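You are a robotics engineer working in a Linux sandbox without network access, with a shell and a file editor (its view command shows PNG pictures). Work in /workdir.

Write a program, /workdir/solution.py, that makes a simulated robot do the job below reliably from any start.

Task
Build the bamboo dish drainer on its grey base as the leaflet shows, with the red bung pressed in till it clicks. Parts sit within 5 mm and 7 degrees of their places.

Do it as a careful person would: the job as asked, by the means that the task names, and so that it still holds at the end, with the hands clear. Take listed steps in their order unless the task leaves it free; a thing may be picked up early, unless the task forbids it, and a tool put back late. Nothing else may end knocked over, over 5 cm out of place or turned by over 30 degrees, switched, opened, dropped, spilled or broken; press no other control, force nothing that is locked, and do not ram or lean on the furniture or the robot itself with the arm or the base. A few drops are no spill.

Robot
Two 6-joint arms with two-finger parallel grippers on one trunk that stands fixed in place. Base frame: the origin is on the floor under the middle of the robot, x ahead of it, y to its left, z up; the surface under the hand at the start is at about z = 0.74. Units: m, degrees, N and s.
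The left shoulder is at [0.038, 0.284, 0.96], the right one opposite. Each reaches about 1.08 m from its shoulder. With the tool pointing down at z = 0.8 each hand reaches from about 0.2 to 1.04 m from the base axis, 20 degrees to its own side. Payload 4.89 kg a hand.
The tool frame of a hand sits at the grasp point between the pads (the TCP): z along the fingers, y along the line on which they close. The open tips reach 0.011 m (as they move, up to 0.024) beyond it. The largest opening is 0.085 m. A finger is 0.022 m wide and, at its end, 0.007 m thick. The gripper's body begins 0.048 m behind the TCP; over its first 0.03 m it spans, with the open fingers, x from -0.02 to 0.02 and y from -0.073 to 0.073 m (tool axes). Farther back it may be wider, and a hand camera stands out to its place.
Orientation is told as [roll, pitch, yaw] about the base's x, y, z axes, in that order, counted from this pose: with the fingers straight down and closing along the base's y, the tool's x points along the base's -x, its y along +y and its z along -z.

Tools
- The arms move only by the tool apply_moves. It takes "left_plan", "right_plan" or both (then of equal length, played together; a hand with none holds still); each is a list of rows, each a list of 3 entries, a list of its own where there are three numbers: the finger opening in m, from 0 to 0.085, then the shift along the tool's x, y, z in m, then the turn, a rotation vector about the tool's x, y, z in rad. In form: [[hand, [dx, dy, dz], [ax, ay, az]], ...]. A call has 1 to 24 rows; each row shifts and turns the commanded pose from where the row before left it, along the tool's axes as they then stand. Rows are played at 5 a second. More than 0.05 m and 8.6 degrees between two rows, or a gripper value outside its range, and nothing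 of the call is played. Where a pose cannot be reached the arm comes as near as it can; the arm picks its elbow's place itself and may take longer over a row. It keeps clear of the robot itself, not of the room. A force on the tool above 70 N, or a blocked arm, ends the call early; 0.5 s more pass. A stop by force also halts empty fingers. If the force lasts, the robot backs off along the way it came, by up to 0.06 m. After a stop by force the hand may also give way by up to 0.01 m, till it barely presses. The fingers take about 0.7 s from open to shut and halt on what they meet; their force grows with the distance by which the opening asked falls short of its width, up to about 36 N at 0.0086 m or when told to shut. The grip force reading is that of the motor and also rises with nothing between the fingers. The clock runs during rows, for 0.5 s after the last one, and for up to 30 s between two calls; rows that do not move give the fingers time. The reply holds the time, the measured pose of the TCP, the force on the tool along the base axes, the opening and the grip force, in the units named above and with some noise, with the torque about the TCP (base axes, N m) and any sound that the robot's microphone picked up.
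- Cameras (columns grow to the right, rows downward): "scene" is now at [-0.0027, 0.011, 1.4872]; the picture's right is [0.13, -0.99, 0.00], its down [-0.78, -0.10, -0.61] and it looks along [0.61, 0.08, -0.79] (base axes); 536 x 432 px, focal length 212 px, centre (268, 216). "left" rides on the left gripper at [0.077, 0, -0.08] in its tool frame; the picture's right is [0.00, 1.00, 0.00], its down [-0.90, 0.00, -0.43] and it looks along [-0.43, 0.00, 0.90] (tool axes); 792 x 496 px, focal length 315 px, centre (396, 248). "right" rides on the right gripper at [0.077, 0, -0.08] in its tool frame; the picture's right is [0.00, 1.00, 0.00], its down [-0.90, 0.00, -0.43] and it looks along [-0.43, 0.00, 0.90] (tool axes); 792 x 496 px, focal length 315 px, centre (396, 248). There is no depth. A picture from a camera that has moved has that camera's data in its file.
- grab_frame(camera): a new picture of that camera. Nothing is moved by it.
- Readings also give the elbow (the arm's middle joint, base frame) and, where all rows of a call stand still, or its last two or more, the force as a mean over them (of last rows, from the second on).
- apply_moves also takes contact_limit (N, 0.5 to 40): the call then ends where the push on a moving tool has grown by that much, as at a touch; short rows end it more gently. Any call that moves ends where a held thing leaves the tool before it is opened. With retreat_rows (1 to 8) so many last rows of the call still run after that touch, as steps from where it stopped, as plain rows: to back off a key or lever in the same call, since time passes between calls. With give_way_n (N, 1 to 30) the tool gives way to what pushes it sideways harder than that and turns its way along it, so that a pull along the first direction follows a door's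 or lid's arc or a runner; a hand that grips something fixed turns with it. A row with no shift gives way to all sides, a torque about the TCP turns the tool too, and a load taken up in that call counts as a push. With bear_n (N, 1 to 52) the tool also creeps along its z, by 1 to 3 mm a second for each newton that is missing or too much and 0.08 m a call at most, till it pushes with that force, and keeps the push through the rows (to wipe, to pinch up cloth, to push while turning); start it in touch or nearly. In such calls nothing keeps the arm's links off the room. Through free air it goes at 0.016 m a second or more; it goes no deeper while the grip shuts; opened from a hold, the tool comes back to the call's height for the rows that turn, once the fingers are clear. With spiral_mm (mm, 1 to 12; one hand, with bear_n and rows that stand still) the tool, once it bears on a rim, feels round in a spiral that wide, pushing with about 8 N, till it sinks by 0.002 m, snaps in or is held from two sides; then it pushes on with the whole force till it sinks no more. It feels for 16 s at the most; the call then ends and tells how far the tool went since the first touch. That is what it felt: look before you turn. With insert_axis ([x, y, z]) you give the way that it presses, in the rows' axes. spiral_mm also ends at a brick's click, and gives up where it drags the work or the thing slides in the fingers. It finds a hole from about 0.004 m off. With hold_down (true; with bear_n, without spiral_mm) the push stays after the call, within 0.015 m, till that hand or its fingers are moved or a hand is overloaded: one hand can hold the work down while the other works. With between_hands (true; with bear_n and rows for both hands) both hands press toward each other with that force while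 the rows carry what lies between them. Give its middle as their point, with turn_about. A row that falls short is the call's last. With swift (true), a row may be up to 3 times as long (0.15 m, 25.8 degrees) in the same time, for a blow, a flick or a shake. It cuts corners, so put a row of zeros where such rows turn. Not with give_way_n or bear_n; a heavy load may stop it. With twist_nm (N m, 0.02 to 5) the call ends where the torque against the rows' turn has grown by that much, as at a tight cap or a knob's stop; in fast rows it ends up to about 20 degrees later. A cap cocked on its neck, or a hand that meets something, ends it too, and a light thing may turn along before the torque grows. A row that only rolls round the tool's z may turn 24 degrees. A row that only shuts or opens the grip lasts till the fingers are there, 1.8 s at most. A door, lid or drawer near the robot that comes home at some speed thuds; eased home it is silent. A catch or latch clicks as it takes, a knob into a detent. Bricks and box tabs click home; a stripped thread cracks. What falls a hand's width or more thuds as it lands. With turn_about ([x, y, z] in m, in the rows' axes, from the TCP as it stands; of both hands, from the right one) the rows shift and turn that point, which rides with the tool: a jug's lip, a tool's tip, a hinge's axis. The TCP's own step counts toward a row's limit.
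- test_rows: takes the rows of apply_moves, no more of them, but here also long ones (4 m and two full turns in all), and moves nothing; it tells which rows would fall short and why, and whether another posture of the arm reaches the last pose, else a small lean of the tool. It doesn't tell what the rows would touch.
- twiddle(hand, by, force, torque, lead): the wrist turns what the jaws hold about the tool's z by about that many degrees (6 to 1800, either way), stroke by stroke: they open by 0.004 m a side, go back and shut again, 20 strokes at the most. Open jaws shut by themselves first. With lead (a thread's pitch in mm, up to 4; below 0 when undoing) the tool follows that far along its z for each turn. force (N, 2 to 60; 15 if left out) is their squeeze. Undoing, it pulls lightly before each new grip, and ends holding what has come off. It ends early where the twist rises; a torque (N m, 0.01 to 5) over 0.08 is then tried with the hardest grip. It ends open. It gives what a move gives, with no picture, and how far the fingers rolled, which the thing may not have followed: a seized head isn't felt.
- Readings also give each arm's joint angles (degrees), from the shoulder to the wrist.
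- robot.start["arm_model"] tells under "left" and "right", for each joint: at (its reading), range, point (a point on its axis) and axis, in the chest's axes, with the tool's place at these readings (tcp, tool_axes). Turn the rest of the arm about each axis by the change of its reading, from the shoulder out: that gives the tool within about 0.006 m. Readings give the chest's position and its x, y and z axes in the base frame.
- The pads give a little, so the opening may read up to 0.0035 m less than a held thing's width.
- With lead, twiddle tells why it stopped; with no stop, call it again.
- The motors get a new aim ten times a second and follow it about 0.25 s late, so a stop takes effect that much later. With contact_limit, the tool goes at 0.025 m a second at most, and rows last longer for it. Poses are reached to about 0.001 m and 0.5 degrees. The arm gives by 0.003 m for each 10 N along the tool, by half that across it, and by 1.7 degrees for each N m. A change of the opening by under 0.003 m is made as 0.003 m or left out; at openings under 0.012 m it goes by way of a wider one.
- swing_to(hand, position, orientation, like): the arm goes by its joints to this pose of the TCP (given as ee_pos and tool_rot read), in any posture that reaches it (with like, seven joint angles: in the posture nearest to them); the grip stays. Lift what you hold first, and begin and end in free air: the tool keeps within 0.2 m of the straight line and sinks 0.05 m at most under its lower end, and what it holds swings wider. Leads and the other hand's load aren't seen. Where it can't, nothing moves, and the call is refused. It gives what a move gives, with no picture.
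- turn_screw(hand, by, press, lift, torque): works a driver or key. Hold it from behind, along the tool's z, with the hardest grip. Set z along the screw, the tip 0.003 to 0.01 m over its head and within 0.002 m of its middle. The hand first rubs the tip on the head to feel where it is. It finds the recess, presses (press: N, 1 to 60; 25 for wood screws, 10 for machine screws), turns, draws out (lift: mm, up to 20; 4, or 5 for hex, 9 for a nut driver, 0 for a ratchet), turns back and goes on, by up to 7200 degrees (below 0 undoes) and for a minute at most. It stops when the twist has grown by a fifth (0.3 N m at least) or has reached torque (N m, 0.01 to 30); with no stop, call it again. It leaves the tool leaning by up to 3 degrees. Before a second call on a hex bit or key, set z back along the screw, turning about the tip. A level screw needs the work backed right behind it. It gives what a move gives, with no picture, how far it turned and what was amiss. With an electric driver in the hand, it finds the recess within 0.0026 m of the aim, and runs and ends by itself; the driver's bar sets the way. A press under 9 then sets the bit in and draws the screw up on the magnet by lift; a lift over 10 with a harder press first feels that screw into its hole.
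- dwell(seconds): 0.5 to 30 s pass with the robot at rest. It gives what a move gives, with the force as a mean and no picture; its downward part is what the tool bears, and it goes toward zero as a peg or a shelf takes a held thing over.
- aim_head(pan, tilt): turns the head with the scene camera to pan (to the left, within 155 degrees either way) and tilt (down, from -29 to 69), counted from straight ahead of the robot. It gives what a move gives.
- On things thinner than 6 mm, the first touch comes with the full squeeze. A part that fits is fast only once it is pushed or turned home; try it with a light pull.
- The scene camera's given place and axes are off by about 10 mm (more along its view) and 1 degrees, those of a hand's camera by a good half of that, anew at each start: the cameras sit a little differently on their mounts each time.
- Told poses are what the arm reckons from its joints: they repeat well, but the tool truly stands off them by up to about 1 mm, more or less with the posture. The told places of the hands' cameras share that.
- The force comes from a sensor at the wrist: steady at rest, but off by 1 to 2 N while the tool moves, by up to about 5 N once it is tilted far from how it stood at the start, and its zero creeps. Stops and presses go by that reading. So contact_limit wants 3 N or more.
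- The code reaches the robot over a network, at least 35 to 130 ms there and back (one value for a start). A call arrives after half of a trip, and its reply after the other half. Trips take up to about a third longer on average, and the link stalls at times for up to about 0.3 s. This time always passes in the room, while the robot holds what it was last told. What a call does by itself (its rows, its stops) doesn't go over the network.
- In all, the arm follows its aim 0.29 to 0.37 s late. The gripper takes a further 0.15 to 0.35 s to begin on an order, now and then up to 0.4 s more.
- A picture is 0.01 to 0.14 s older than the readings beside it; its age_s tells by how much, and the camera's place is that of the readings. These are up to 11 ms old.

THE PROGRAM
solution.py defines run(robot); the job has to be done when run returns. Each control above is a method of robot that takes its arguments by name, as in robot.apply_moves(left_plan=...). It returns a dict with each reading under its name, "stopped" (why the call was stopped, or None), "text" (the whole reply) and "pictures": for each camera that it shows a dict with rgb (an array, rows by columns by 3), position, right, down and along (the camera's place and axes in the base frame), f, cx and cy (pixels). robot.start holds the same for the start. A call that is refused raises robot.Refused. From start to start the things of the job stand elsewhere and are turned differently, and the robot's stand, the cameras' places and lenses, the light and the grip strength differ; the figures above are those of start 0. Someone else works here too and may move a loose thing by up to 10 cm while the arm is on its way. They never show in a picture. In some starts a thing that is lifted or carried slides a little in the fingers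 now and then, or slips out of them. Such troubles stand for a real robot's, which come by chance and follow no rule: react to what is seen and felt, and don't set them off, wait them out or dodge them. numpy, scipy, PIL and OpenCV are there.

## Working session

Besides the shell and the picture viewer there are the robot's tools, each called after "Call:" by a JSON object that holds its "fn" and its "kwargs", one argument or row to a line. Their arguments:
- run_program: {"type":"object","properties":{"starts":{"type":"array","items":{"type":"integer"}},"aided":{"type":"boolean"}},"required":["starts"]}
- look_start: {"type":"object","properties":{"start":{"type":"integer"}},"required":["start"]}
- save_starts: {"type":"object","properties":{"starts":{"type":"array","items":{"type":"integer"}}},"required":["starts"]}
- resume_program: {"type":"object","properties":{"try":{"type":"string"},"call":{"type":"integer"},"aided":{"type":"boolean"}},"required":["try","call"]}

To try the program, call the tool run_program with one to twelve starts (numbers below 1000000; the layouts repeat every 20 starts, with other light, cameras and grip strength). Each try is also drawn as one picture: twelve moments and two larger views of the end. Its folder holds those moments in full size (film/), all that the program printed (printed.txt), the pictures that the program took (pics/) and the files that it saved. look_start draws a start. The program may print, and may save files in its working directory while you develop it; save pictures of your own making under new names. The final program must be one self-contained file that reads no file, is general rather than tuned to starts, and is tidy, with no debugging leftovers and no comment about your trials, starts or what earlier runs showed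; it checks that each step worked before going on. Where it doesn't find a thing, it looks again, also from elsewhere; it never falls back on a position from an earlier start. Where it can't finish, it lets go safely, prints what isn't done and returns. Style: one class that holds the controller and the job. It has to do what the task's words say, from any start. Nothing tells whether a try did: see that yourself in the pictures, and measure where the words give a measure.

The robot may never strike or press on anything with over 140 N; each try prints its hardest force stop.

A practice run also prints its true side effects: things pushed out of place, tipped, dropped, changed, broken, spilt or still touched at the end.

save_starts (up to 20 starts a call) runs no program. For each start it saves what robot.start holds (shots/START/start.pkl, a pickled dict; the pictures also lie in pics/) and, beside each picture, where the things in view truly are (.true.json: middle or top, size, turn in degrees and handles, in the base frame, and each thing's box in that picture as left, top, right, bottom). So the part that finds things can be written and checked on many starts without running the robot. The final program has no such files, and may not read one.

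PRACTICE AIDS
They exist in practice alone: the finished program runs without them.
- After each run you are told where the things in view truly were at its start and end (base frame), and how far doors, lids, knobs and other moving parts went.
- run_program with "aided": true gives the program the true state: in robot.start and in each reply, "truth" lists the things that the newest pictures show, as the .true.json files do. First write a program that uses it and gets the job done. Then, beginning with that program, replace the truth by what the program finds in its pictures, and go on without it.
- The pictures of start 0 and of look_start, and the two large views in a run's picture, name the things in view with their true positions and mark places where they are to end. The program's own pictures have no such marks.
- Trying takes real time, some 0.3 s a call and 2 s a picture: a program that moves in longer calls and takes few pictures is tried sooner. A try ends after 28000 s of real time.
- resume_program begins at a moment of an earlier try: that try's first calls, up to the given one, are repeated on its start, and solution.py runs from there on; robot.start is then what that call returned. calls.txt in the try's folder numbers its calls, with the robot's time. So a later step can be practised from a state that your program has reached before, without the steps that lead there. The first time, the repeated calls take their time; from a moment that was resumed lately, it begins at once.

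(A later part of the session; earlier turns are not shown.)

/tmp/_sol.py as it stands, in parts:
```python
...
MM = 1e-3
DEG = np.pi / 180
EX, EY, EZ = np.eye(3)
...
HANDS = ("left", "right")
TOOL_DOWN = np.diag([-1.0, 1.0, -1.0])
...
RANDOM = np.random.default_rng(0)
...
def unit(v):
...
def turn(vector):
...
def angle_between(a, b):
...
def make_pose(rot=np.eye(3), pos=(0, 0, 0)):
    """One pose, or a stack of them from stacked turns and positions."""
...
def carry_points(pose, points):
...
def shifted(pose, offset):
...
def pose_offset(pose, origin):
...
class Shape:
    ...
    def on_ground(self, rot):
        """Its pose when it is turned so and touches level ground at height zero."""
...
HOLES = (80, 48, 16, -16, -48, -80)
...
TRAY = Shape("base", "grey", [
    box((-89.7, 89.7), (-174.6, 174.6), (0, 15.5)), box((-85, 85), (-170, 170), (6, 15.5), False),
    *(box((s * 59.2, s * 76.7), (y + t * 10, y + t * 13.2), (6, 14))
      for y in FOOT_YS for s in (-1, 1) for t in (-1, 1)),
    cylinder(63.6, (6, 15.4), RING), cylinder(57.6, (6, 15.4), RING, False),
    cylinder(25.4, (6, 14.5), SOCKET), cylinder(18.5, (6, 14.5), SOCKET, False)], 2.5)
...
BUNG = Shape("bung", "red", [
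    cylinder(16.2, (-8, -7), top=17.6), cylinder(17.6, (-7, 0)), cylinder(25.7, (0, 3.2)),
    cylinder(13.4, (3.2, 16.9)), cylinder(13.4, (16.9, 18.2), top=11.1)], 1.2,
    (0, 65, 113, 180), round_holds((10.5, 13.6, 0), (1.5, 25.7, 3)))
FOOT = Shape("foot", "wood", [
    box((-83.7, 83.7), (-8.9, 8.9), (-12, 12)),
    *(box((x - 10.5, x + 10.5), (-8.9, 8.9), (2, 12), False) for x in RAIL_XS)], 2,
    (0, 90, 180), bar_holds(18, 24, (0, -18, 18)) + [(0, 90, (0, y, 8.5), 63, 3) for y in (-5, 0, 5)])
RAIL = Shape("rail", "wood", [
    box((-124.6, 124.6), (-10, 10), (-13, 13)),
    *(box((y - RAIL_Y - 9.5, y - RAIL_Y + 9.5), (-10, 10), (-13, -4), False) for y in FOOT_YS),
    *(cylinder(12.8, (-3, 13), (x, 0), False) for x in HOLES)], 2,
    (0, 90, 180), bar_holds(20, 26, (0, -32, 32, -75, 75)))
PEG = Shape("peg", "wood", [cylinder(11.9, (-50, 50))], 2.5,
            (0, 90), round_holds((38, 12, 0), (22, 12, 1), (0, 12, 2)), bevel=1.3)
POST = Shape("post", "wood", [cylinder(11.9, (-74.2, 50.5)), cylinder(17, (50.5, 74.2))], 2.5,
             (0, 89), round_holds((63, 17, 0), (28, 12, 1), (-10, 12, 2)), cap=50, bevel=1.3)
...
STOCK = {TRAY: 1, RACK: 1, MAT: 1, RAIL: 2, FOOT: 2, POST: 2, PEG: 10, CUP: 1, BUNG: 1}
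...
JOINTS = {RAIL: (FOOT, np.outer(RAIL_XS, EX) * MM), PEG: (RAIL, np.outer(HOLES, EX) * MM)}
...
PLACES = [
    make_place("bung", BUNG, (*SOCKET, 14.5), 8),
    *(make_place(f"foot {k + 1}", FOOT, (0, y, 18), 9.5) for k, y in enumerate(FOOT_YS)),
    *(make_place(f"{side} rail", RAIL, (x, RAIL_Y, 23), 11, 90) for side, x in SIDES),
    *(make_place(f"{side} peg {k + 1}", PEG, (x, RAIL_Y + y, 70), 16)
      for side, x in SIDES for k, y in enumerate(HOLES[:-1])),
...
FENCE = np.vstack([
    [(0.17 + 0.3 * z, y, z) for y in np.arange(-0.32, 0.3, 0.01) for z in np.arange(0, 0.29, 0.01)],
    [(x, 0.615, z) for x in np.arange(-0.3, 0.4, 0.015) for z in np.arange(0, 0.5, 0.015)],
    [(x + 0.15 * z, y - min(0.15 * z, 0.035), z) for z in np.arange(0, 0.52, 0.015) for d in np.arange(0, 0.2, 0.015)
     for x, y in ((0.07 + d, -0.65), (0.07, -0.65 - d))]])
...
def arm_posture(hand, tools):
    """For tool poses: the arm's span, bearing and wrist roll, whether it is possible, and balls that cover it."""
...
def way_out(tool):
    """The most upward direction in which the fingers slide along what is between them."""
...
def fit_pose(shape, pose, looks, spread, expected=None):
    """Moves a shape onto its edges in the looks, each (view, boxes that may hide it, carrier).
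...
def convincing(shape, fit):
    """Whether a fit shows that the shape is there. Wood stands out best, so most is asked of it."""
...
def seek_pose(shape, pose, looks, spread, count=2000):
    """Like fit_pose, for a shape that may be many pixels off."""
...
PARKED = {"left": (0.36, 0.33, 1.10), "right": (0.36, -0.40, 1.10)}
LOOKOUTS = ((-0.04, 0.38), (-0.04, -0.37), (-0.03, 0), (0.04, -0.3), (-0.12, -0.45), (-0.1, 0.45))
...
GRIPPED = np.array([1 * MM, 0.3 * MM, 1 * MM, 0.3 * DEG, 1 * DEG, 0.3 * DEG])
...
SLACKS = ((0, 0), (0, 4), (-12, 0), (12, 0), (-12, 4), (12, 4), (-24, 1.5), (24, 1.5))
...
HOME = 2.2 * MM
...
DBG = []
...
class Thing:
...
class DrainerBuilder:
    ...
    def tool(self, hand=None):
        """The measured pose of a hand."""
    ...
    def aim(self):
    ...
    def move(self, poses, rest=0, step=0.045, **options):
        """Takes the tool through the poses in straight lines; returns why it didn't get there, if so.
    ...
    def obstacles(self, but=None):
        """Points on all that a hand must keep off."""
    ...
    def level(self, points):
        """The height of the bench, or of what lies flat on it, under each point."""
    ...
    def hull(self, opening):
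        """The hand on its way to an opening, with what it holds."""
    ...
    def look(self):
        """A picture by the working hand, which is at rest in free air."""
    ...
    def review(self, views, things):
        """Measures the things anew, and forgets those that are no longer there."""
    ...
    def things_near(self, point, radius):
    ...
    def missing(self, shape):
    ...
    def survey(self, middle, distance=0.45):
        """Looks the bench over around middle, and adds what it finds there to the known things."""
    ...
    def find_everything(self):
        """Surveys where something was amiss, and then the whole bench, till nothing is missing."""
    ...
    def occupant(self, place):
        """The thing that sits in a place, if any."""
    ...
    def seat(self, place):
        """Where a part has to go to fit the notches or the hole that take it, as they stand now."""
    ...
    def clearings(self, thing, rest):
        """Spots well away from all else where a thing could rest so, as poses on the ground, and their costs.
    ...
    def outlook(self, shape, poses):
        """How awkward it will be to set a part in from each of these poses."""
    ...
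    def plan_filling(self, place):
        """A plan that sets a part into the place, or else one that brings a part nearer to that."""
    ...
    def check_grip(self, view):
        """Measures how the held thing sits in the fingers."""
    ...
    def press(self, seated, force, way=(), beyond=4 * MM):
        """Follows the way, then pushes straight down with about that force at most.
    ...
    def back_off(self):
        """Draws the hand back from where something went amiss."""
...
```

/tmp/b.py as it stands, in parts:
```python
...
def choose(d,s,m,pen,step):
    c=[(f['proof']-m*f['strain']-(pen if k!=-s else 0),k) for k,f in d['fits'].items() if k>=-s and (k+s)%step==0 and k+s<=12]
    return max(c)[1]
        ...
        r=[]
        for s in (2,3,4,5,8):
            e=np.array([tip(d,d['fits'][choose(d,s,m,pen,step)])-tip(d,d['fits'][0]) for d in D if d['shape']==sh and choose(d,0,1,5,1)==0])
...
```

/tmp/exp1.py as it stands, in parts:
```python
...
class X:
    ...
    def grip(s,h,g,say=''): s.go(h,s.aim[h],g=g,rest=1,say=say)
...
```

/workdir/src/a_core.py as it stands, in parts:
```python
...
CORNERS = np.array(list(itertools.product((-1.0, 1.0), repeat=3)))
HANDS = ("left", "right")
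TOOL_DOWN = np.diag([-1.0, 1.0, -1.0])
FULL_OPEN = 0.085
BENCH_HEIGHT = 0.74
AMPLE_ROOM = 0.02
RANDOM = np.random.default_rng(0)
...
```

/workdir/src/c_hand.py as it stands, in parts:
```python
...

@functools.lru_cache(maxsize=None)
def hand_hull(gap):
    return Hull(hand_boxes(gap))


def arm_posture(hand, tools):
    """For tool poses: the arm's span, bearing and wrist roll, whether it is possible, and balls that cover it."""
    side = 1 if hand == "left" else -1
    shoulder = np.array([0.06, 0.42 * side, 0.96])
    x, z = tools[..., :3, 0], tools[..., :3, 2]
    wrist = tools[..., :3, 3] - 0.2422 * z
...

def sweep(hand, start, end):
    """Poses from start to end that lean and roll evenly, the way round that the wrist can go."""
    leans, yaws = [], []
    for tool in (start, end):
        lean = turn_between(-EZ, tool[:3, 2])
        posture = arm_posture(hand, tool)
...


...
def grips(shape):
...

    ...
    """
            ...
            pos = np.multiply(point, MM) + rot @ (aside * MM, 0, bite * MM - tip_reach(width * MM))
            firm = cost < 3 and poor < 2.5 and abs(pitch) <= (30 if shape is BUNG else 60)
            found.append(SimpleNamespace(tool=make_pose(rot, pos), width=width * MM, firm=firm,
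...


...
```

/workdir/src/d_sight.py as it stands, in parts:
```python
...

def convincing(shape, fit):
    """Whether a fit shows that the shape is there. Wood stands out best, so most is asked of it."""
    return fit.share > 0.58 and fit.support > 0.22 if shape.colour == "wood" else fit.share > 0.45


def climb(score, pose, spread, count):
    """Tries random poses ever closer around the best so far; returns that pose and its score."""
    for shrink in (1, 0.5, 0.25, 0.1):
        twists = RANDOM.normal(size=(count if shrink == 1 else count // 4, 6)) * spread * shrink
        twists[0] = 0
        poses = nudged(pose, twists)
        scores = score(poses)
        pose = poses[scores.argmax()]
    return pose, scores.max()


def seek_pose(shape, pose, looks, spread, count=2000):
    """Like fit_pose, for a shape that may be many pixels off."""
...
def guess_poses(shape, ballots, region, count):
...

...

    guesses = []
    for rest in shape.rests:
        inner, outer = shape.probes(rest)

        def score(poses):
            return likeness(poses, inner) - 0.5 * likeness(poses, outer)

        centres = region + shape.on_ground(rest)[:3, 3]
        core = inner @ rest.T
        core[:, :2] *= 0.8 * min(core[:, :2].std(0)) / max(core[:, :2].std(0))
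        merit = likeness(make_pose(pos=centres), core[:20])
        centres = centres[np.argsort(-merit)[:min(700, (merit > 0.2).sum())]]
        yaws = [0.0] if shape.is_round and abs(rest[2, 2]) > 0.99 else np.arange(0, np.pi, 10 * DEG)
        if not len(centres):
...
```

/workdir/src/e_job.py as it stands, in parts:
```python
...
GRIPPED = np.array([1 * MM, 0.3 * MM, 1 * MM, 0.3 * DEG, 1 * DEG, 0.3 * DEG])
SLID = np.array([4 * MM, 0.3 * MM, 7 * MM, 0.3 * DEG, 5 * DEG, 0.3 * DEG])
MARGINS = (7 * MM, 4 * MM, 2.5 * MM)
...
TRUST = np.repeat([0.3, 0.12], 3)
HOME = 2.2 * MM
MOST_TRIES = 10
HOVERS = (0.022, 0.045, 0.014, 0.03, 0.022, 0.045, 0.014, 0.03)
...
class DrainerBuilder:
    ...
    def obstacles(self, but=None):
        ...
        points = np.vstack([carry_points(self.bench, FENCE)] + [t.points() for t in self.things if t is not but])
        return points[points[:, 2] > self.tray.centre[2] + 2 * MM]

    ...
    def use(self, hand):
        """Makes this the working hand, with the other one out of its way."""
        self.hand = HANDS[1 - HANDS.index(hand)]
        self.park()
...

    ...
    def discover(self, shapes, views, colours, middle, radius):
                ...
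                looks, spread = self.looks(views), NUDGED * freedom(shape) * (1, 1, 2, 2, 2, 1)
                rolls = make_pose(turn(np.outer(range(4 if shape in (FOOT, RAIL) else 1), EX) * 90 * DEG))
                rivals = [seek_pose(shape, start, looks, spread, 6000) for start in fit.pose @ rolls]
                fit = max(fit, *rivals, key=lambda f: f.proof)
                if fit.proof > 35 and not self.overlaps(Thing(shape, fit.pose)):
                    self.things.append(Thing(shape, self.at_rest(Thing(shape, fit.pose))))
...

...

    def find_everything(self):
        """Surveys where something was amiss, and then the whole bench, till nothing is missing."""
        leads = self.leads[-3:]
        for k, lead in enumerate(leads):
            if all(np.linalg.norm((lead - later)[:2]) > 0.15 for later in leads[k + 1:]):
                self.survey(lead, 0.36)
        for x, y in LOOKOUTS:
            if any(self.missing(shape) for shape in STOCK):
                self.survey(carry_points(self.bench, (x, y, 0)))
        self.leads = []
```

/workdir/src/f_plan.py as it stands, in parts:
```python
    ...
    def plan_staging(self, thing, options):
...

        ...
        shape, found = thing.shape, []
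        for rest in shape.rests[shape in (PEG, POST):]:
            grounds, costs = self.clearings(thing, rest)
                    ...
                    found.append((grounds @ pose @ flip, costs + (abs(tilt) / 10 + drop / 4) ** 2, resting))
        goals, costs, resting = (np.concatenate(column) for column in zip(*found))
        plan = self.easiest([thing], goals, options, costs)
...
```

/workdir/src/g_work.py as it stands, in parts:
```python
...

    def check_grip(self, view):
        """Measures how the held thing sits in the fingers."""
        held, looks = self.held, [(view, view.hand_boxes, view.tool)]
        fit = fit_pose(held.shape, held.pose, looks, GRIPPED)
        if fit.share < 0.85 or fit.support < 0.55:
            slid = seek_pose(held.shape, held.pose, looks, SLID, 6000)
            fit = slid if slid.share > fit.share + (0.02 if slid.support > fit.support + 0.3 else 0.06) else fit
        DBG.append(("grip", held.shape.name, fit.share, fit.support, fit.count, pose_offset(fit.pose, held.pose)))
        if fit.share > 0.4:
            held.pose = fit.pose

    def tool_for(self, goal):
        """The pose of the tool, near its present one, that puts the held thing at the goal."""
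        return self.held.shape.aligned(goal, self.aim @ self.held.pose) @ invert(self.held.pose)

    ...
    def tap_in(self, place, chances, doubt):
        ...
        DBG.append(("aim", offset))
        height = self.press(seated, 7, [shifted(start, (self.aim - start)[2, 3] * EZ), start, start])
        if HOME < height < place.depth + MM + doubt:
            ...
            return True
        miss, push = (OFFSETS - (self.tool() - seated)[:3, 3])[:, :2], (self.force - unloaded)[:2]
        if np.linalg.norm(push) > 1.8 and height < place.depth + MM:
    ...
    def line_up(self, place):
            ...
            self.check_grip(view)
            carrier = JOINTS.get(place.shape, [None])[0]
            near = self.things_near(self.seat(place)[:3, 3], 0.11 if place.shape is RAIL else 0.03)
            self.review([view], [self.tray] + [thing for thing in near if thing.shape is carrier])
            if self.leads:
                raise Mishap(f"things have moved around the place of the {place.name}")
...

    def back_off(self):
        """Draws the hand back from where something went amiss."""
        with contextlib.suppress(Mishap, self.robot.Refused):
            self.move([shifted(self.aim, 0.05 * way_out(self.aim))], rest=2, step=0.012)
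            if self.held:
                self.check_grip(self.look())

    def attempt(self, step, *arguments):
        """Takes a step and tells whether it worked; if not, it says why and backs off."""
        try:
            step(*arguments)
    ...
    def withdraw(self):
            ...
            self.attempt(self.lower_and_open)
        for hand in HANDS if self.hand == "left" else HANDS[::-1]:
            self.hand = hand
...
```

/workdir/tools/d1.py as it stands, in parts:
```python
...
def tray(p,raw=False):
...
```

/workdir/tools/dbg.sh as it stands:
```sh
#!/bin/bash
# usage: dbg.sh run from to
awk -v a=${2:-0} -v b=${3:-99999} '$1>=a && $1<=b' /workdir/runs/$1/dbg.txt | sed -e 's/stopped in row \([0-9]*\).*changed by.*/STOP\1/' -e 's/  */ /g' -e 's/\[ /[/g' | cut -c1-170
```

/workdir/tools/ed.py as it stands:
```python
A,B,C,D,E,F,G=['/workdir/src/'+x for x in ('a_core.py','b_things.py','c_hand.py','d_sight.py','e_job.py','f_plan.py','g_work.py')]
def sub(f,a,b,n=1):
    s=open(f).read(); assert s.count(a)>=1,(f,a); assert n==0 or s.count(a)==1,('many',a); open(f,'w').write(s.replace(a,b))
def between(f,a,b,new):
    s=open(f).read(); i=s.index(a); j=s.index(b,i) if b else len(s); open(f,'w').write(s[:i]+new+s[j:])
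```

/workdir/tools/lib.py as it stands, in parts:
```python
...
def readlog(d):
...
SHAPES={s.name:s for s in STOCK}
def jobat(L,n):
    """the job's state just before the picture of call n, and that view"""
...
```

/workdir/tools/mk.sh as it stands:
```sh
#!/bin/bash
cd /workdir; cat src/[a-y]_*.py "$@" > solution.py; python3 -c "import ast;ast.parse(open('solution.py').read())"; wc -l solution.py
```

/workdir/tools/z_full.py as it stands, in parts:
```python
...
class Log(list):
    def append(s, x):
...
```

```bash
cd /workdir && cat > /tmp/c.py <<'E'
import glob,numpy as np,collections
np.set_printoptions(precision=2,suppress=True,linewidth=200)
S=collections.defaultdict(list)
for d in sorted(glob.glob('runs/012_start*')):
    last=''
    for l in open(d+'/dbg.txt'):
        w=l.split()
        if w[2]=='review' and w[3] in('rail','foot'):
            S[w[3],last].append((float(w[5]),float(w[4]),int(w[6]),d[14:],w[0]))
        if w[2] in('plan','grip','press','TROUBLE'): last=w[2]
for k,v in S.items():
    v.sort(); print(k,len(v),[x for x in v[:9]])
E
python3 /tmp/c.py; sed -e 's/for m,pen,step in .*/for m,pen,step in ((1.5,2,1),(1.5,3,1),(2,3,1),(1,2,1)):/' -e 's/if k>=-s and/if k>=-s-3 and/' -e 's/for s in (2,3,4,5,8)/for s in (-3,2,3,4,5)/' /tmp/b.py > /tmp/b2.py; python3 /tmp/b2.py
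```

```text
('foot', 'plan') 17 [(0.01, 0.02, 250, '16', '56'), (0.88, 0.96, 250, '8', '45'), (0.92, 0.95, 277, '8', '56'), (0.95, 0.99, 250, '3', '45'), (0.98, 0.99, 250, '11', '56'), (0.98, 1.0, 250, '10', '45'), (0.98, 1.0, 250, '16', '45'), (0.99, 0.99, 250, '15', '45'), (0.99, 1.0, 250, '11', '45')]
('foot', 'press') 26 [(0.84, 0.93, 256, '8', '65'), (0.84, 0.97, 250, '11', '65'), (0.87, 0.96, 250, '10', '65'), (0.88, 0.9, 294, '3', '246'), (0.9, 0.95, 250, '10', '54'), (0.91, 0.97, 402, '3', '246'), (0.92, 0.96, 256, '3', '65'), (0.92, 0.97, 336, '16', '253'), (0.93, 0.98, 250, '13', '65')]
('rail', 'plan') 18 [(0.07, 0.12, 381, '8', '78'), (0.31, 0.82, 380, '8', '87'), (1.0, 1.0, 345, '10', '161'), (1.0, 1.0, 348, '10', '78'), (1.0, 1.0, 349, '10', '67'), (1.0, 1.0, 352, '3', '67'), (1.0, 1.0, 356, '3', '78'), (1.0, 1.0, 378, '13', '67'), (1.0, 1.0, 378, '13', '78')]
('foot', 'grip') 35 [(0.34, 0.75, 71, '10', '124'), (0.44, 0.82, 260, '18', '194'), (0.58, 0.95, 248, '18', '194'), (0.64, 0.75, 454, '8', '214'), (0.69, 0.83, 62, '16', '81'), (0.72, 0.87, 404, '10', '118'), (0.73, 0.86, 53, '10', '72'), (0.76, 0.82, 48, '15', '72'), (0.77, 0.82, 50, '3', '72')]
('rail', 'press') 27 [(0.34, 0.84, 389, '8', '96'), (0.81, 0.95, 442, '15', '237'), (0.82, 0.96, 319, '11', '239'), (0.83, 0.95, 408, '3', '246'), (0.86, 0.94, 560, '16', '253'), (0.86, 0.99, 382, '11', '87'), (0.88, 0.99, 382, '16', '96'), (0.92, 0.98, 556, '16', '253'), (0.96, 0.97, 534, '10', '368')]
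('rail', 'grip') 119 [(0.05, 0.13, 414, '8', '163'), (0.43, 0.87, 398, '8', '159'), (0.61, 0.85, 454, '8', '171'), (0.63, 0.93, 147, '16', '198'), (0.65, 0.83, 536, '8', '214'), (0.76, 0.99, 126, '8', '148'), (0.8, 0.96, 1138, '18', '194'), (0.84, 0.97, 194, '11', '172'), (0.84, 0.98, 170, '16', '128')]
('foot', 'TROUBLE') 2 [(0.88, 0.95, 587, '16', '63'), (0.89, 0.95, 347, '13', '258')]
('rail', 'TROUBLE') 4 [(0.85, 0.97, 1340, '16', '63'), (0.9, 0.96, 1365, '13', '258'), (0.95, 0.99, 756, '13', '258'), (0.95, 0.99, 1424, '16', '63')]
m 1.5 pen 2 step 1
  slid at 0: [('010s2', 70, 'foot', -1), ('010s2', 93, 'rail', 1), ('010s4', 36, 'bung', 2), ('011s0', 37, 'bung', -1), ('011s0', 65, 'foot', 3), ('011s1', 63, 'foot', -1), ('011s1', 241, 'cup', -1), ('011s12', 48, 'bung', -2), ('011s12', 311, 'cup', 4), ('011s17', 252, 'cup', 1), ('011s6', 71, 'rail', 1), ('011s6', 188, 'peg', -2), ('011s7', 51, 'bung', 3), ('012s10', 263, 'peg', 2), ('012s11', 50, 'foot', -2), ('012s15', 35, 'bung', 1), ('012s16', 70, 'foot', -2), ('012s3', 61, 'foot', 1), ('010s2', 254, 'cup', -1), ('010s4', 55, 'foot', -1), ('011s0', 49, 'bung', 2), ('011s0', 76, 'foot', 6), ('011s0', 120, 'foot', 1), ('011s12', 36, 'bung', -2), ('011s17', 34, 'bung', 2), ('011s17', 197, 'peg', -1), ('011s6', 82, 'rail', 1), ('012s10', 83, 'rail', 3), ('012s16', 50, 'foot', -1), ('012s18', 95, 'peg', 1)]
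   peg s-3 lat>.8 0.01 z>2 0.01 | s2 lat>.8 0.01 z>2 0.01 | s3 lat>.8 0.01 z>2 0.01 | s4 lat>.8 0.02 z>2 0.02 | s5 lat>.8 0.02 z>2 0.02
   post s-3 lat>.8 0.00 z>2 0.16 | s2 lat>.8 0.00 z>2 0.00 | s3 lat>.8 0.00 z>2 0.38 | s4 lat>.8 0.00 z>2 0.06 | s5 lat>.8 0.00 z>2 0.00
m 1.5 pen 3 step 1
  slid at 0: [('010s4', 36, 'bung', 2), ('011s0', 37, 'bung', -1), ('011s0', 65, 'foot', 3), ('011s1', 63, 'foot', -1), ('011s1', 241, 'cup', -1), ('011s12', 48, 'bung', -2), ('011s6', 71, 'rail', 1), ('011s7', 51, 'bung', 3), ('012s15', 35, 'bung', 1), ('012s16', 70, 'foot', -2), ('010s2', 254, 'cup', -1), ('011s0', 49, 'bung', 2), ('011s0', 76, 'foot', 6), ('011s0', 120, 'foot', 1), ('011s17', 34, 'bung', 2), ('011s6', 82, 'rail', 1), ('012s10', 83, 'rail', 3), ('012s16', 50, 'foot', -1), ('012s18', 95, 'peg', 1)]
   peg s-3 lat>.8 0.02 z>2 0.02 | s2 lat>.8 0.01 z>2 0.02 | s3 lat>.8 0.02 z>2 0.02 | s4 lat>.8 0.03 z>2 0.03 | s5 lat>.8 0.02 z>2 0.02
   post s-3 lat>.8 0.00 z>2 0.50 | s2 lat>.8 0.00 z>2 0.00 | s3 lat>.8 0.00 z>2 0.62 | s4 lat>.8 0.00 z>2 0.16 | s5 lat>.8 0.00 z>2 0.00
m 2 pen 3 step 1
  slid at 0: [('010s4', 36, 'bung', 2), ('011s0', 37, 'bung', -1), ('011s0', 65, 'foot', 3), ('011s1', 63, 'foot', -1), ('011s1', 241, 'cup', -1), ('011s12', 48, 'bung', -2), ('011s6', 71, 'rail', 1), ('011s6', 188, 'peg', -2), ('011s7', 51, 'bung', 3), ('012s10', 263, 'peg', 2), ('012s15', 35, 'bung', 1), ('012s16', 70, 'foot', -2), ('010s2', 254, 'cup', -1), ('011s0', 49, 'bung', 2), ('011s0', 76, 'foot', 6), ('011s0', 120, 'foot', 1), ('011s12', 36, 'bung', -2), ('011s17', 34, 'bung', 2), ('011s6', 82, 'rail', 1), ('012s10', 83, 'rail', 3), ('012s16', 50, 'foot', -1), ('012s18', 95, 'peg', 1)]
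   peg s-3 lat>.8 0.02 z>2 0.02 | s2 lat>.8 0.00 z>2 0.02 | s3 lat>.8 0.02 z>2 0.02 | s4 lat>.8 0.02 z>2 0.02 | s5 lat>.8 0.01 z>2 0.01
   post s-3 lat>.8 0.00 z>2 0.19 | s2 lat>.8 0.00 z>2 0.00 | s3 lat>.8 0.00 z>2 0.53 | s4 lat>.8 0.00 z>2 0.06 | s5 lat>.8 0.00 z>2 0.00
m 1 pen 2 step 1
  slid at 0: [('010s2', 70, 'foot', -1), ('010s4', 36, 'bung', 2), ('011s0', 37, 'bung', -1), ('011s0', 65, 'foot', 3), ('011s0', 87, 'foot', 2), ('011s1', 36, 'bung', 1), ('011s1', 63, 'foot', -1), ('011s1', 241, 'cup', -1), ('011s12', 48, 'bung', -2), ('011s12', 311, 'cup', 4), ('011s17', 252, 'cup', 1), ('011s6', 71, 'rail', 1), ('011s6', 188, 'peg', -2), ('011s7', 51, 'bung', 3), ('012s11', 50, 'foot', -2), ('012s15', 35, 'bung', 1), ('012s16', 70, 'foot', -2), ('012s3', 61, 'foot', 1), ('010s2', 232, 'post', 2), ('010s2', 254, 'cup', -1), ('010s4', 55, 'foot', -1), ('011s0', 49, 'bung', 2), ('011s0', 76, 'foot', 6), ('011s0', 120, 'foot', 1), ('011s1', 74, 'foot', -2), ('011s14', 34, 'bung', 2), ('011s17', 34, 'bung', 2), ('011s17', 197, 'peg', -1), ('011s6', 82, 'rail', 1), ('012s10', 61, 'foot', -2), ('012s10', 83, 'rail', 3), ('012s13', 293, 'peg', 5), ('012s16', 50, 'foot', -1), ('012s18', 95, 'peg', 1)]
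   peg s-3 lat>.8 0.02 z>2 0.02 | s2 lat>.8 0.01 z>2 0.01 | s3 lat>.8 0.02 z>2 0.02 | s4 lat>.8 0.02 z>2 0.02 | s5 lat>.8 0.02 z>2 0.02
   post s-3 lat>.8 0.00 z>2 0.44 | s2 lat>.8 0.00 z>2 0.00 | s3 lat>.8 0.00 z>2 0.56 | s4 lat>.8 0.00 z>2 0.16 | s5 lat>.8 0.00 z>2 0.00
```

```bash
cd /workdir && python3 - <<'E'
exec(open('tools/ed.py').read())
# slides
between(G,'    def check_grip(self, view):','    def tool_for','''    def check_grip(self, view):
        """Measures how the held thing sits in the fingers. If it has slid, that is most likely downward."""
        held, looks = self.held, [(view, view.hand_boxes, view.tool)]
        down = -way_out(view.tool) @ view.tool[:3, :3]
        fits = {slide: fit_pose(held.shape, shifted(held.pose, slide * down), looks, GRIPPED) for slide in SLIDES}
        fit = fits[max(fits, key=lambda slide: fits[slide].proof - 2 * fits[slide].strain - 3 * (slide != 0))]
        if fit.share < 0.8:
            swung = seek_pose(held.shape, held.pose, looks, SWUNG, 6000)
            fit = swung if swung.share > fit.share + 0.15 else fit
        DBG.append(("grip", held.shape.name, fit.share, fit.support, fit.count, pose_offset(fit.pose, held.pose)))
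        if fit.share > 0.4:
            held.pose = fit.pose

''')
sub(E,'SLID = np.array([4 * MM, 0.3 * MM, 7 * MM, 0.3 * DEG, 5 * DEG, 0.3 * DEG])','SWUNG = np.array([4 * MM, 0.3 * MM, 7 * MM, 0.3 * DEG, 5 * DEG, 0.3 * DEG])\nSLIDES = np.arange(-2, 9) * 1.5 * MM')
# home test
between(G,'        height = self.press(seated, 7, [','        miss, push =','''        height = self.press(seated, 7, [shifted(start, (self.aim - start)[2, 3] * EZ), start, start], LEEWAY)
        if HOME < height < place.depth + MM + doubt:
            height = self.press(seated, 10)
        if place.shape is BUNG:
            if height < place.depth - 0.3 * MM + doubt and not self.clicked:
                height = self.press(seated, 32, beyond=0.011)
            if self.clicked or height < 0:
                return True
        elif MM - LEEWAY < height < place.depth / 2:
            if height > HOME:
                self.press(seated, 16)
            return True
''')
sub(E,'HOME = 2.2 * MM\n','HOME, LEEWAY = 2.2 * MM, 7 * MM\n')
# line-up: only the carrier
between(G,'            carrier = JOINTS.get(place.shape','            if self.leads:','''            carrier = JOINTS.get(place.shape, [TRAY])[0]
            near = self.things_near(self.seat(place)[:3, 3], 0.11 if place.shape is RAIL else 0.03)
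            self.review([view], [thing for thing in near if thing.shape is carrier])
''')
# rails
between(D,'def convincing(shape, fit):','def climb','''def convincing(shape, fit):
    """Whether a fit shows that the shape is there.

    Wood stands out best, so most is asked of it, and yet more of a rail, which also fits when one hole off.
    """
    if shape.colour != "wood":
        return fit.share > 0.45
    return fit.share > 0.58 and fit.support > (0.5 if shape is RAIL else 0.22)


def look_alikes(shape):
    """The moves after which a shape looks much the same: a bar's rolls, and a rail's shifts by one hole."""
    rolls = [make_pose(turn(k * 90 * DEG * EX)) for k in range(4 if shape in (FOOT, RAIL) else 1)]
    return rolls + [make_pose(pos=sign * (HOLES[0] - HOLES[1]) * MM * EX) for sign in (-1, 1) if shape is RAIL]


''')
between(E,'                rolls = make_pose(turn(np.outer(range(4','                if fit.proof > 35','''                for _ in range(2 if shape is RAIL else 1):
                    rivals = [seek_pose(shape, fit.pose @ move, looks, spread, 6000) for move in look_alikes(shape)]
                    fit = max(fit, *rivals, key=lambda f: f.proof)
''')
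E
grep -n "obstacles\|PARKED" src/*.py
```

```text
src/e_job.py:5:PARKED = {"left": (0.36, 0.33, 1.10), "right": (0.36, -0.40, 1.10)}
src/e_job.py:123:    def obstacles(self, but=None):
src/e_job.py:164:        hull, points = self.hull(self.openings[self.hand]), self.obstacles()
src/e_job.py:190:            self.travel(make_pose(TOOL_DOWN, PARKED[self.hand]))
src/e_job.py:213:        mount, points, views = self.mounts[self.hand], self.obstacles(), []
src/f_plan.py:73:        points = self.obstacles(thing)
```

```bash
cd /workdir && python3 - <<'E'
exec(open('tools/ed.py').read())
sub(E,'PARKED = {"left": (0.36, 0.33, 1.10), "right": (0.36, -0.40, 1.10)}\n','')
sub(A,'HANDS = ("left", "right")\nTOOL_DOWN = np.diag([-1.0, 1.0, -1.0])\n','HANDS = ("left", "right")\nOTHER = dict(zip(HANDS, HANDS[::-1]))\nTOOL_DOWN = np.diag([-1.0, 1.0, -1.0])\nPARKED = {"left": (0.36, 0.33, 1.10), "right": (0.36, -0.40, 1.10)}\n')
sub(C,'''def sweep(hand, start, end):''','''@functools.lru_cache(maxsize=None)
def parked_arm(hand):
    """Points all around a parked hand and its arm."""
    tool = make_pose(TOOL_DOWN, PARKED[hand])
    centres = carry_points(tool, [(0, 0, -0.04), (0, 0, -0.11), (0, 0, -0.18), (0.05, 0, -0.1)])
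    centres = np.vstack([centres, arm_posture(hand, tool).balls])
    return (centres[:, None] + 0.07 * unit(RANDOM.normal(size=(200, 3)))).reshape(-1, 3)


def sweep(hand, start, end):''')
between(E,'    def obstacles(self','        return points[points','''    def obstacles(self, hand, but=None):
        """Points on all that a hand must keep off."""
        points = np.vstack([carry_points(self.bench, FENCE), parked_arm(OTHER[hand]),
                            *(thing.points() for thing in self.things if thing is not but)])
''')
sub(E,'self.hull(self.openings[self.hand]), self.obstacles()','self.hull(self.openings[self.hand]), self.obstacles(self.hand)')
sub(E,'self.mounts[self.hand], self.obstacles(), []','self.mounts[self.hand], self.obstacles(self.hand), []')
sub(F,'self.obstacles(thing)','self.obstacles(hand, thing)')
sub(E,'self.hand = HANDS[1 - HANDS.index(hand)]','self.hand = OTHER[hand]')
between(E,'    def find_everything',None,'''    def find_everything(self):
        """Surveys where something was amiss, and then the whole bench, till nothing is missing.

        A hand that holds something only surveys the tray.
        """
        leads = [self.tray.centre] if self.held else self.leads[-3:]
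        for k, lead in enumerate(leads):
            if all(np.linalg.norm((lead - later)[:2]) > 0.15 for later in leads[k + 1:]):
                self.survey(lead, 0.36)
        for x, y in LOOKOUTS:
            if not self.held and any(self.missing(shape) for shape in STOCK):
                self.survey(carry_points(self.bench, (x, y, 0)))
        self.leads = []
''')
between(G,'    def back_off','    def attempt','''    def back_off(self):
        """Draws the hand back from where something went amiss: upward, or else toward its parking place."""
        with contextlib.suppress(Mishap, self.robot.Refused):
            for way in (way_out(self.aim), unit(PARKED[self.hand] - self.aim[:3, 3])):
                if not self.move([shifted(self.aim, 0.05 * way)], rest=2, step=0.012):
                    break
            if self.held:
                self.check_grip(self.look())

''')
sub(G,'for hand in HANDS if self.hand == "left" else HANDS[::-1]:','for hand in (self.hand, OTHER[self.hand]):')
# slender things
sub(C,'firm = cost < 3 and poor < 2.5 and abs(pitch)','firm = cost < 3 and (poor < 2.5 or shape in (PEG, POST)) and abs(pitch)')
between(F,'        for rest in shape.rests[shape in','        goals, costs, resting','''        for rest in shape.rests:
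            upright = rest is shape.rests[0]
            wobbly = upright and shape in (PEG, POST)
            grounds, costs = self.clearings(thing, rest)
            resting = grounds @ shape.on_ground(rest)
            costs = costs + self.outlook(shape, resting) + 3 * wobbly
            for (tilt, drop), flip in itertools.product(SLACKS[:1] if wobbly else SLACKS, (0, np.pi)):
                pose = shifted(shape.on_ground(turn(tilt * DEG * shape.tipping_axis) @ rest), drop * MM * EZ)
                if abs(tilt) < 15 or upright:
                    found.append((grounds @ pose @ make_pose(turn(flip * EZ)),
                                  costs + (abs(tilt) / 10 + drop / 4) ** 2, resting))
''')
E
cat tools/t_plan.py; tools/dbg.sh 012_start13 250 420 | grep "plan\|TROUBLE" | head
```

```text
exec(open('tools/rv.py').read())
SH={s.name:s for s in STOCK}
def desc(p):
    t0=p.thing.pose@p.twin@p.grip.tool; t1=p.goal@p.grip.tool
    f=lambda t:'lean %2.0f roll %4.0f span %.2f'%(angle_between(t[:3,2],-EZ)/DEG,arm_posture(p.hand,t).roll/DEG,arm_posture(p.hand,t).span)
    return '%-5s c%.1f w%.0f gc%.1f open %s | %s | %s'%(p.hand,p.cost,p.grip.width*1000,p.grip.cost,[round(o*1000) for o in p.openings],f(t0),f(t1))
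for d in RUNS:
    k=int(d.split('start')[1])
    if str(k) not in sys.argv[1:]: continue
    job,views=load_views(d)
    job.things=[job.tray]+[Thing(SH[n],p) for n,p in pickle.load(open(d+'/things.pkl','rb'))[1:]]
    print('start',k)
    for n in range(30):
        if not job.open_places(): break
        pl=job.open_places()[0]; t=time.time()
        try: p=job.plan_filling(pl)
        except Mishap as e: print(e); break
        job.hand=p.hand
        if p.cost>1.5 or not p.place or time.time()-t>2: print('  %-11s %s %s %.1fs'%(pl.name,'set  ' if p.place else 'STAGE',desc(p),time.time()-t), '' if p.place else ((p.goal[:3,3]-job.tray.centre)*1000,p.goal[:3,2]))
        g=p.goal if p.place else p.resting
        if not p.place: print('      rests',g[:3,2])
        p.thing.pose=g; p.thing.pose=job.at_rest(p.thing)
 250 562.5 TROUBLE the near peg 1 doesn't sit in its place
 258 581.0 plan near peg 2 right c1.6 w12 open [26, 26] at [704.12 -294.06 798.32] | lean 15 roll 3 | lean 15 roll 24
 274 614.4 plan near peg 3 right c0.0 w12 open [26, 26] at [747.06 -191.66 798.32] | lean 0 roll 42 | lean 0 roll 10
 286 640.1 plan near peg 4 right c0.0 w12 open [26, 26] at [749.57 -241.6 798.32] | lean 0 roll 41 | lean 0 roll 26
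 297 665.6 plan STAGE peg right c12.9 w12 open [26, 26] at [576.23 -223.85 753.48] | lean 0 roll -78 | lean 0 roll -78
 309 694.9 plan STAGE peg right c13.1 w12 open [26, 26] at [574.73 -219.86 754.37] | lean 0 roll -77 | lean 0 roll -77
 320 717.2 plan STAGE peg right c12.5 w12 open [26, 26] at [574.32 -219.4 754.39] | lean 0 roll -78 | lean 0 roll 64
 331 743.1 plan STAGE peg right c13.2 w12 open [26, 26] at [574.69 -219.45 754.42] | lean 0 roll 65 | lean 0 roll -79
 342 767.9 plan STAGE peg left c14.2 w12 open [26, 26] at [574.52 -218.77 754.35] | lean 0 roll -32 | lean 0 roll -25
 355 801.6 plan STAGE peg left c13.2 w12 open [26, 26] at [612.01 395.37 753.98] | lean 0 roll -25 | lean 0 roll 101
```

```bash
cd /workdir && cat > tools/t_lying.py <<'E'
exec(open('/workdir/tools/lib.py').read())
def desc(p):
    t0=p.thing.pose@p.twin@p.grip.tool; t1=p.goal@p.grip.tool
    f=lambda t:'lean %2.0f roll %4.0f'%(angle_between(t[:3,2],-EZ)/DEG,arm_posture(p.hand,t).roll/DEG)
    return '%s %-5s c%.1f gc%.1f open %s | %s | %s'%('set  ' if p.place else 'STAGE',p.hand,p.cost,p.grip.cost,[round(o*1000) for o in p.openings],f(t0),f(t1))
run,n,shape,pname=sys.argv[1],int(sys.argv[2]),SHAPES[sys.argv[3]],sys.argv[4]
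L=readlog('runs/'+run); rng=np.random.default_rng(int(sys.argv[5]) if len(sys.argv)>5 else 0)
while 'snap' not in L[n][2]: n-=1
for k in range(10):
    job,v=jobat(L,n); job.held=None
    pl=next(p for p in PLACES if p.name==pname); o=job.occupant(pl)
    seated=[job.occupant(p) for p in PLACES]
    job.things=[t for t in job.things if t is not o and (t.shape is not shape or t in seated)]
    while True:
        xy=carry_points(job.bench,(rng.uniform(-.2,.12),rng.uniform(-.45,.45),0)); xy[2]=job.level(xy[None])[0]
        t=Thing(shape,make_pose(turn(rng.uniform(0,6.3)*EZ),xy)@shape.on_ground(shape.rests[1+k%(len(shape.rests)-1)]))
        P=t.points(); O=np.vstack([x.points(.003) for x in job.things]); O=O[O[:,2]>xy[2]+2*MM]
        if cKDTree(O).query(P)[0].min()>.003 and np.ptp(job.level(P))<1e-6: break
    job.things.append(t); print('at',(t.centre-job.bench[:3,3])*1000,t.pose[:3,2])
    for _ in range(4):
        t0=time.time()
        try: p=job.plan_filling(pl)
        except Mishap as e: print('    ',e); break
        print('    ',desc(p),'%.1fs'%(time.time()-t0), '' if p.place else ((p.goal[:3,3]-job.tray.centre)*1000,p.resting[:3,2]))
        if p.place: break
        t.pose=p.resting; job.hand=p.hand
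E
export OMP_NUM_THREADS=1; python3 tools/t_lying.py 012_start13 297 peg "near peg 4" > /tmp/o1 & python3 tools/t_lying.py 012_start3 246 post "near post" 1 > /tmp/o2; wait; cat /tmp/o1 /tmp/o2
```

```text
at [-160.77  153.      5.95] [-0.59 -0.81  0.  ]
     set   left  c11.6 gc2.5 open [26, 26] | lean 45 roll   30 | lean 45 roll   32 0.9s 
at [-45.76 350.38  13.95] [ 0.92 -0.39  0.  ]
     set   left  c11.5 gc2.5 open [26, 26] | lean 45 roll  -22 | lean 45 roll   32 0.7s 
at [-166.65  115.61    5.95] [ 0.9  -0.43  0.  ]
     set   right c10.8 gc2.5 open [26, 26] | lean 45 roll   95 | lean 45 roll   -3 0.5s 
at [-60.52 408.92  13.95] [-1.   -0.01  0.  ]
     set   left  c11.5 gc2.5 open [26, 26] | lean 45 roll  -12 | lean 45 roll   32 0.5s 
at [103.79 -35.6    5.95] [ 0.06 -1.    0.  ]
     there is no way to grip a peg
at [ 55.26 381.37  13.95] [-0.11  0.99  0.  ]
     set   left  c11.7 gc2.5 open [26, 26] | lean 45 roll  -80 | lean 45 roll   32 0.5s 
at [-191.61  196.63    5.95] [0.99 0.1  0.  ]
     set   right c11.6 gc2.5 open [26, 26] | lean 45 roll  133 | lean 45 roll   -3 0.4s 
at [-68.88 286.07  13.95] [-0.69 -0.72  0.  ]
     set   left  c12.0 gc2.5 open [26, 26] | lean 30 roll   24 | lean 60 roll   26 0.8s 
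at [-11.05 313.42  13.95] [0.61 0.79 0.  ]
     set   right c12.5 gc4.5 open [26, 26] | lean 45 roll    5 | lean 45 roll  -57 0.8s 
at [-71.21 368.71  13.95] [0.96 0.27 0.  ]
     set   left  c11.7 gc2.5 open [26, 26] | lean 45 roll   -2 | lean 45 roll   32 0.5s 
at [-187.26   26.21    7.62] [-0.97  0.25  0.02]
     set   right c8.8 gc2.5 open [31, 31] | lean 44 roll  109 | lean 45 roll    2 0.9s 
at [-179.72  127.65    7.62] [ 0.61 -0.79  0.02]
     set   right c9.0 gc2.5 open [31, 31] | lean 29 roll  -82 | lean 60 roll    1 0.2s 
at [ 31.14 301.93  15.62] [-0.2   0.98  0.02]
     set   left  c12.1 gc3.5 open [26, 26] | lean 29 roll   78 | lean 60 roll   38 0.3s 
at [-130.81  125.73    7.62] [ 0.35 -0.94  0.02]
     set   right c11.5 gc4.5 open [26, 26] | lean 44 roll -103 | lean 45 roll    2 0.3s 
at [-191.76  156.6     7.62] [ 0.88 -0.47  0.02]
     set   right c10.2 gc3.5 open [26, 26] | lean 29 roll  -63 | lean 60 roll    1 0.2s 
at [-147.64 -111.99    7.62] [-0.41  0.91  0.02]
     set   right c8.4 gc2.5 open [31, 31] | lean 44 roll   57 | lean 45 roll    2 0.2s 
at [-165.8   120.27    7.62] [-0.74  0.68  0.02]
     set   right c8.4 gc2.5 open [31, 31] | lean 44 roll   68 | lean 45 roll    2 0.2s 
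at [ 118.18 -231.41    7.62] [-0.05  1.    0.02]
     set   right c11.2 gc4.5 open [26, 26] | lean 44 roll   65 | lean 45 roll    2 0.3s 
at [-11.54 305.75  15.62] [-0.14 -0.99  0.02]
     set   left  c10.0 gc2.5 open [31, 31] | lean 29 roll  -87 | lean 60 roll   21 0.9s 
at [-140.14  -96.4     7.62] [0.11 0.99 0.02]
     set   right c8.3 gc2.5 open [31, 31] | lean 44 roll   31 | lean 45 roll    2 0.3s 
```

```bash
cd /workdir && tools/mk.sh tools/z_dev.py tools/z_full.py
```

```text
1675 solution.py
```

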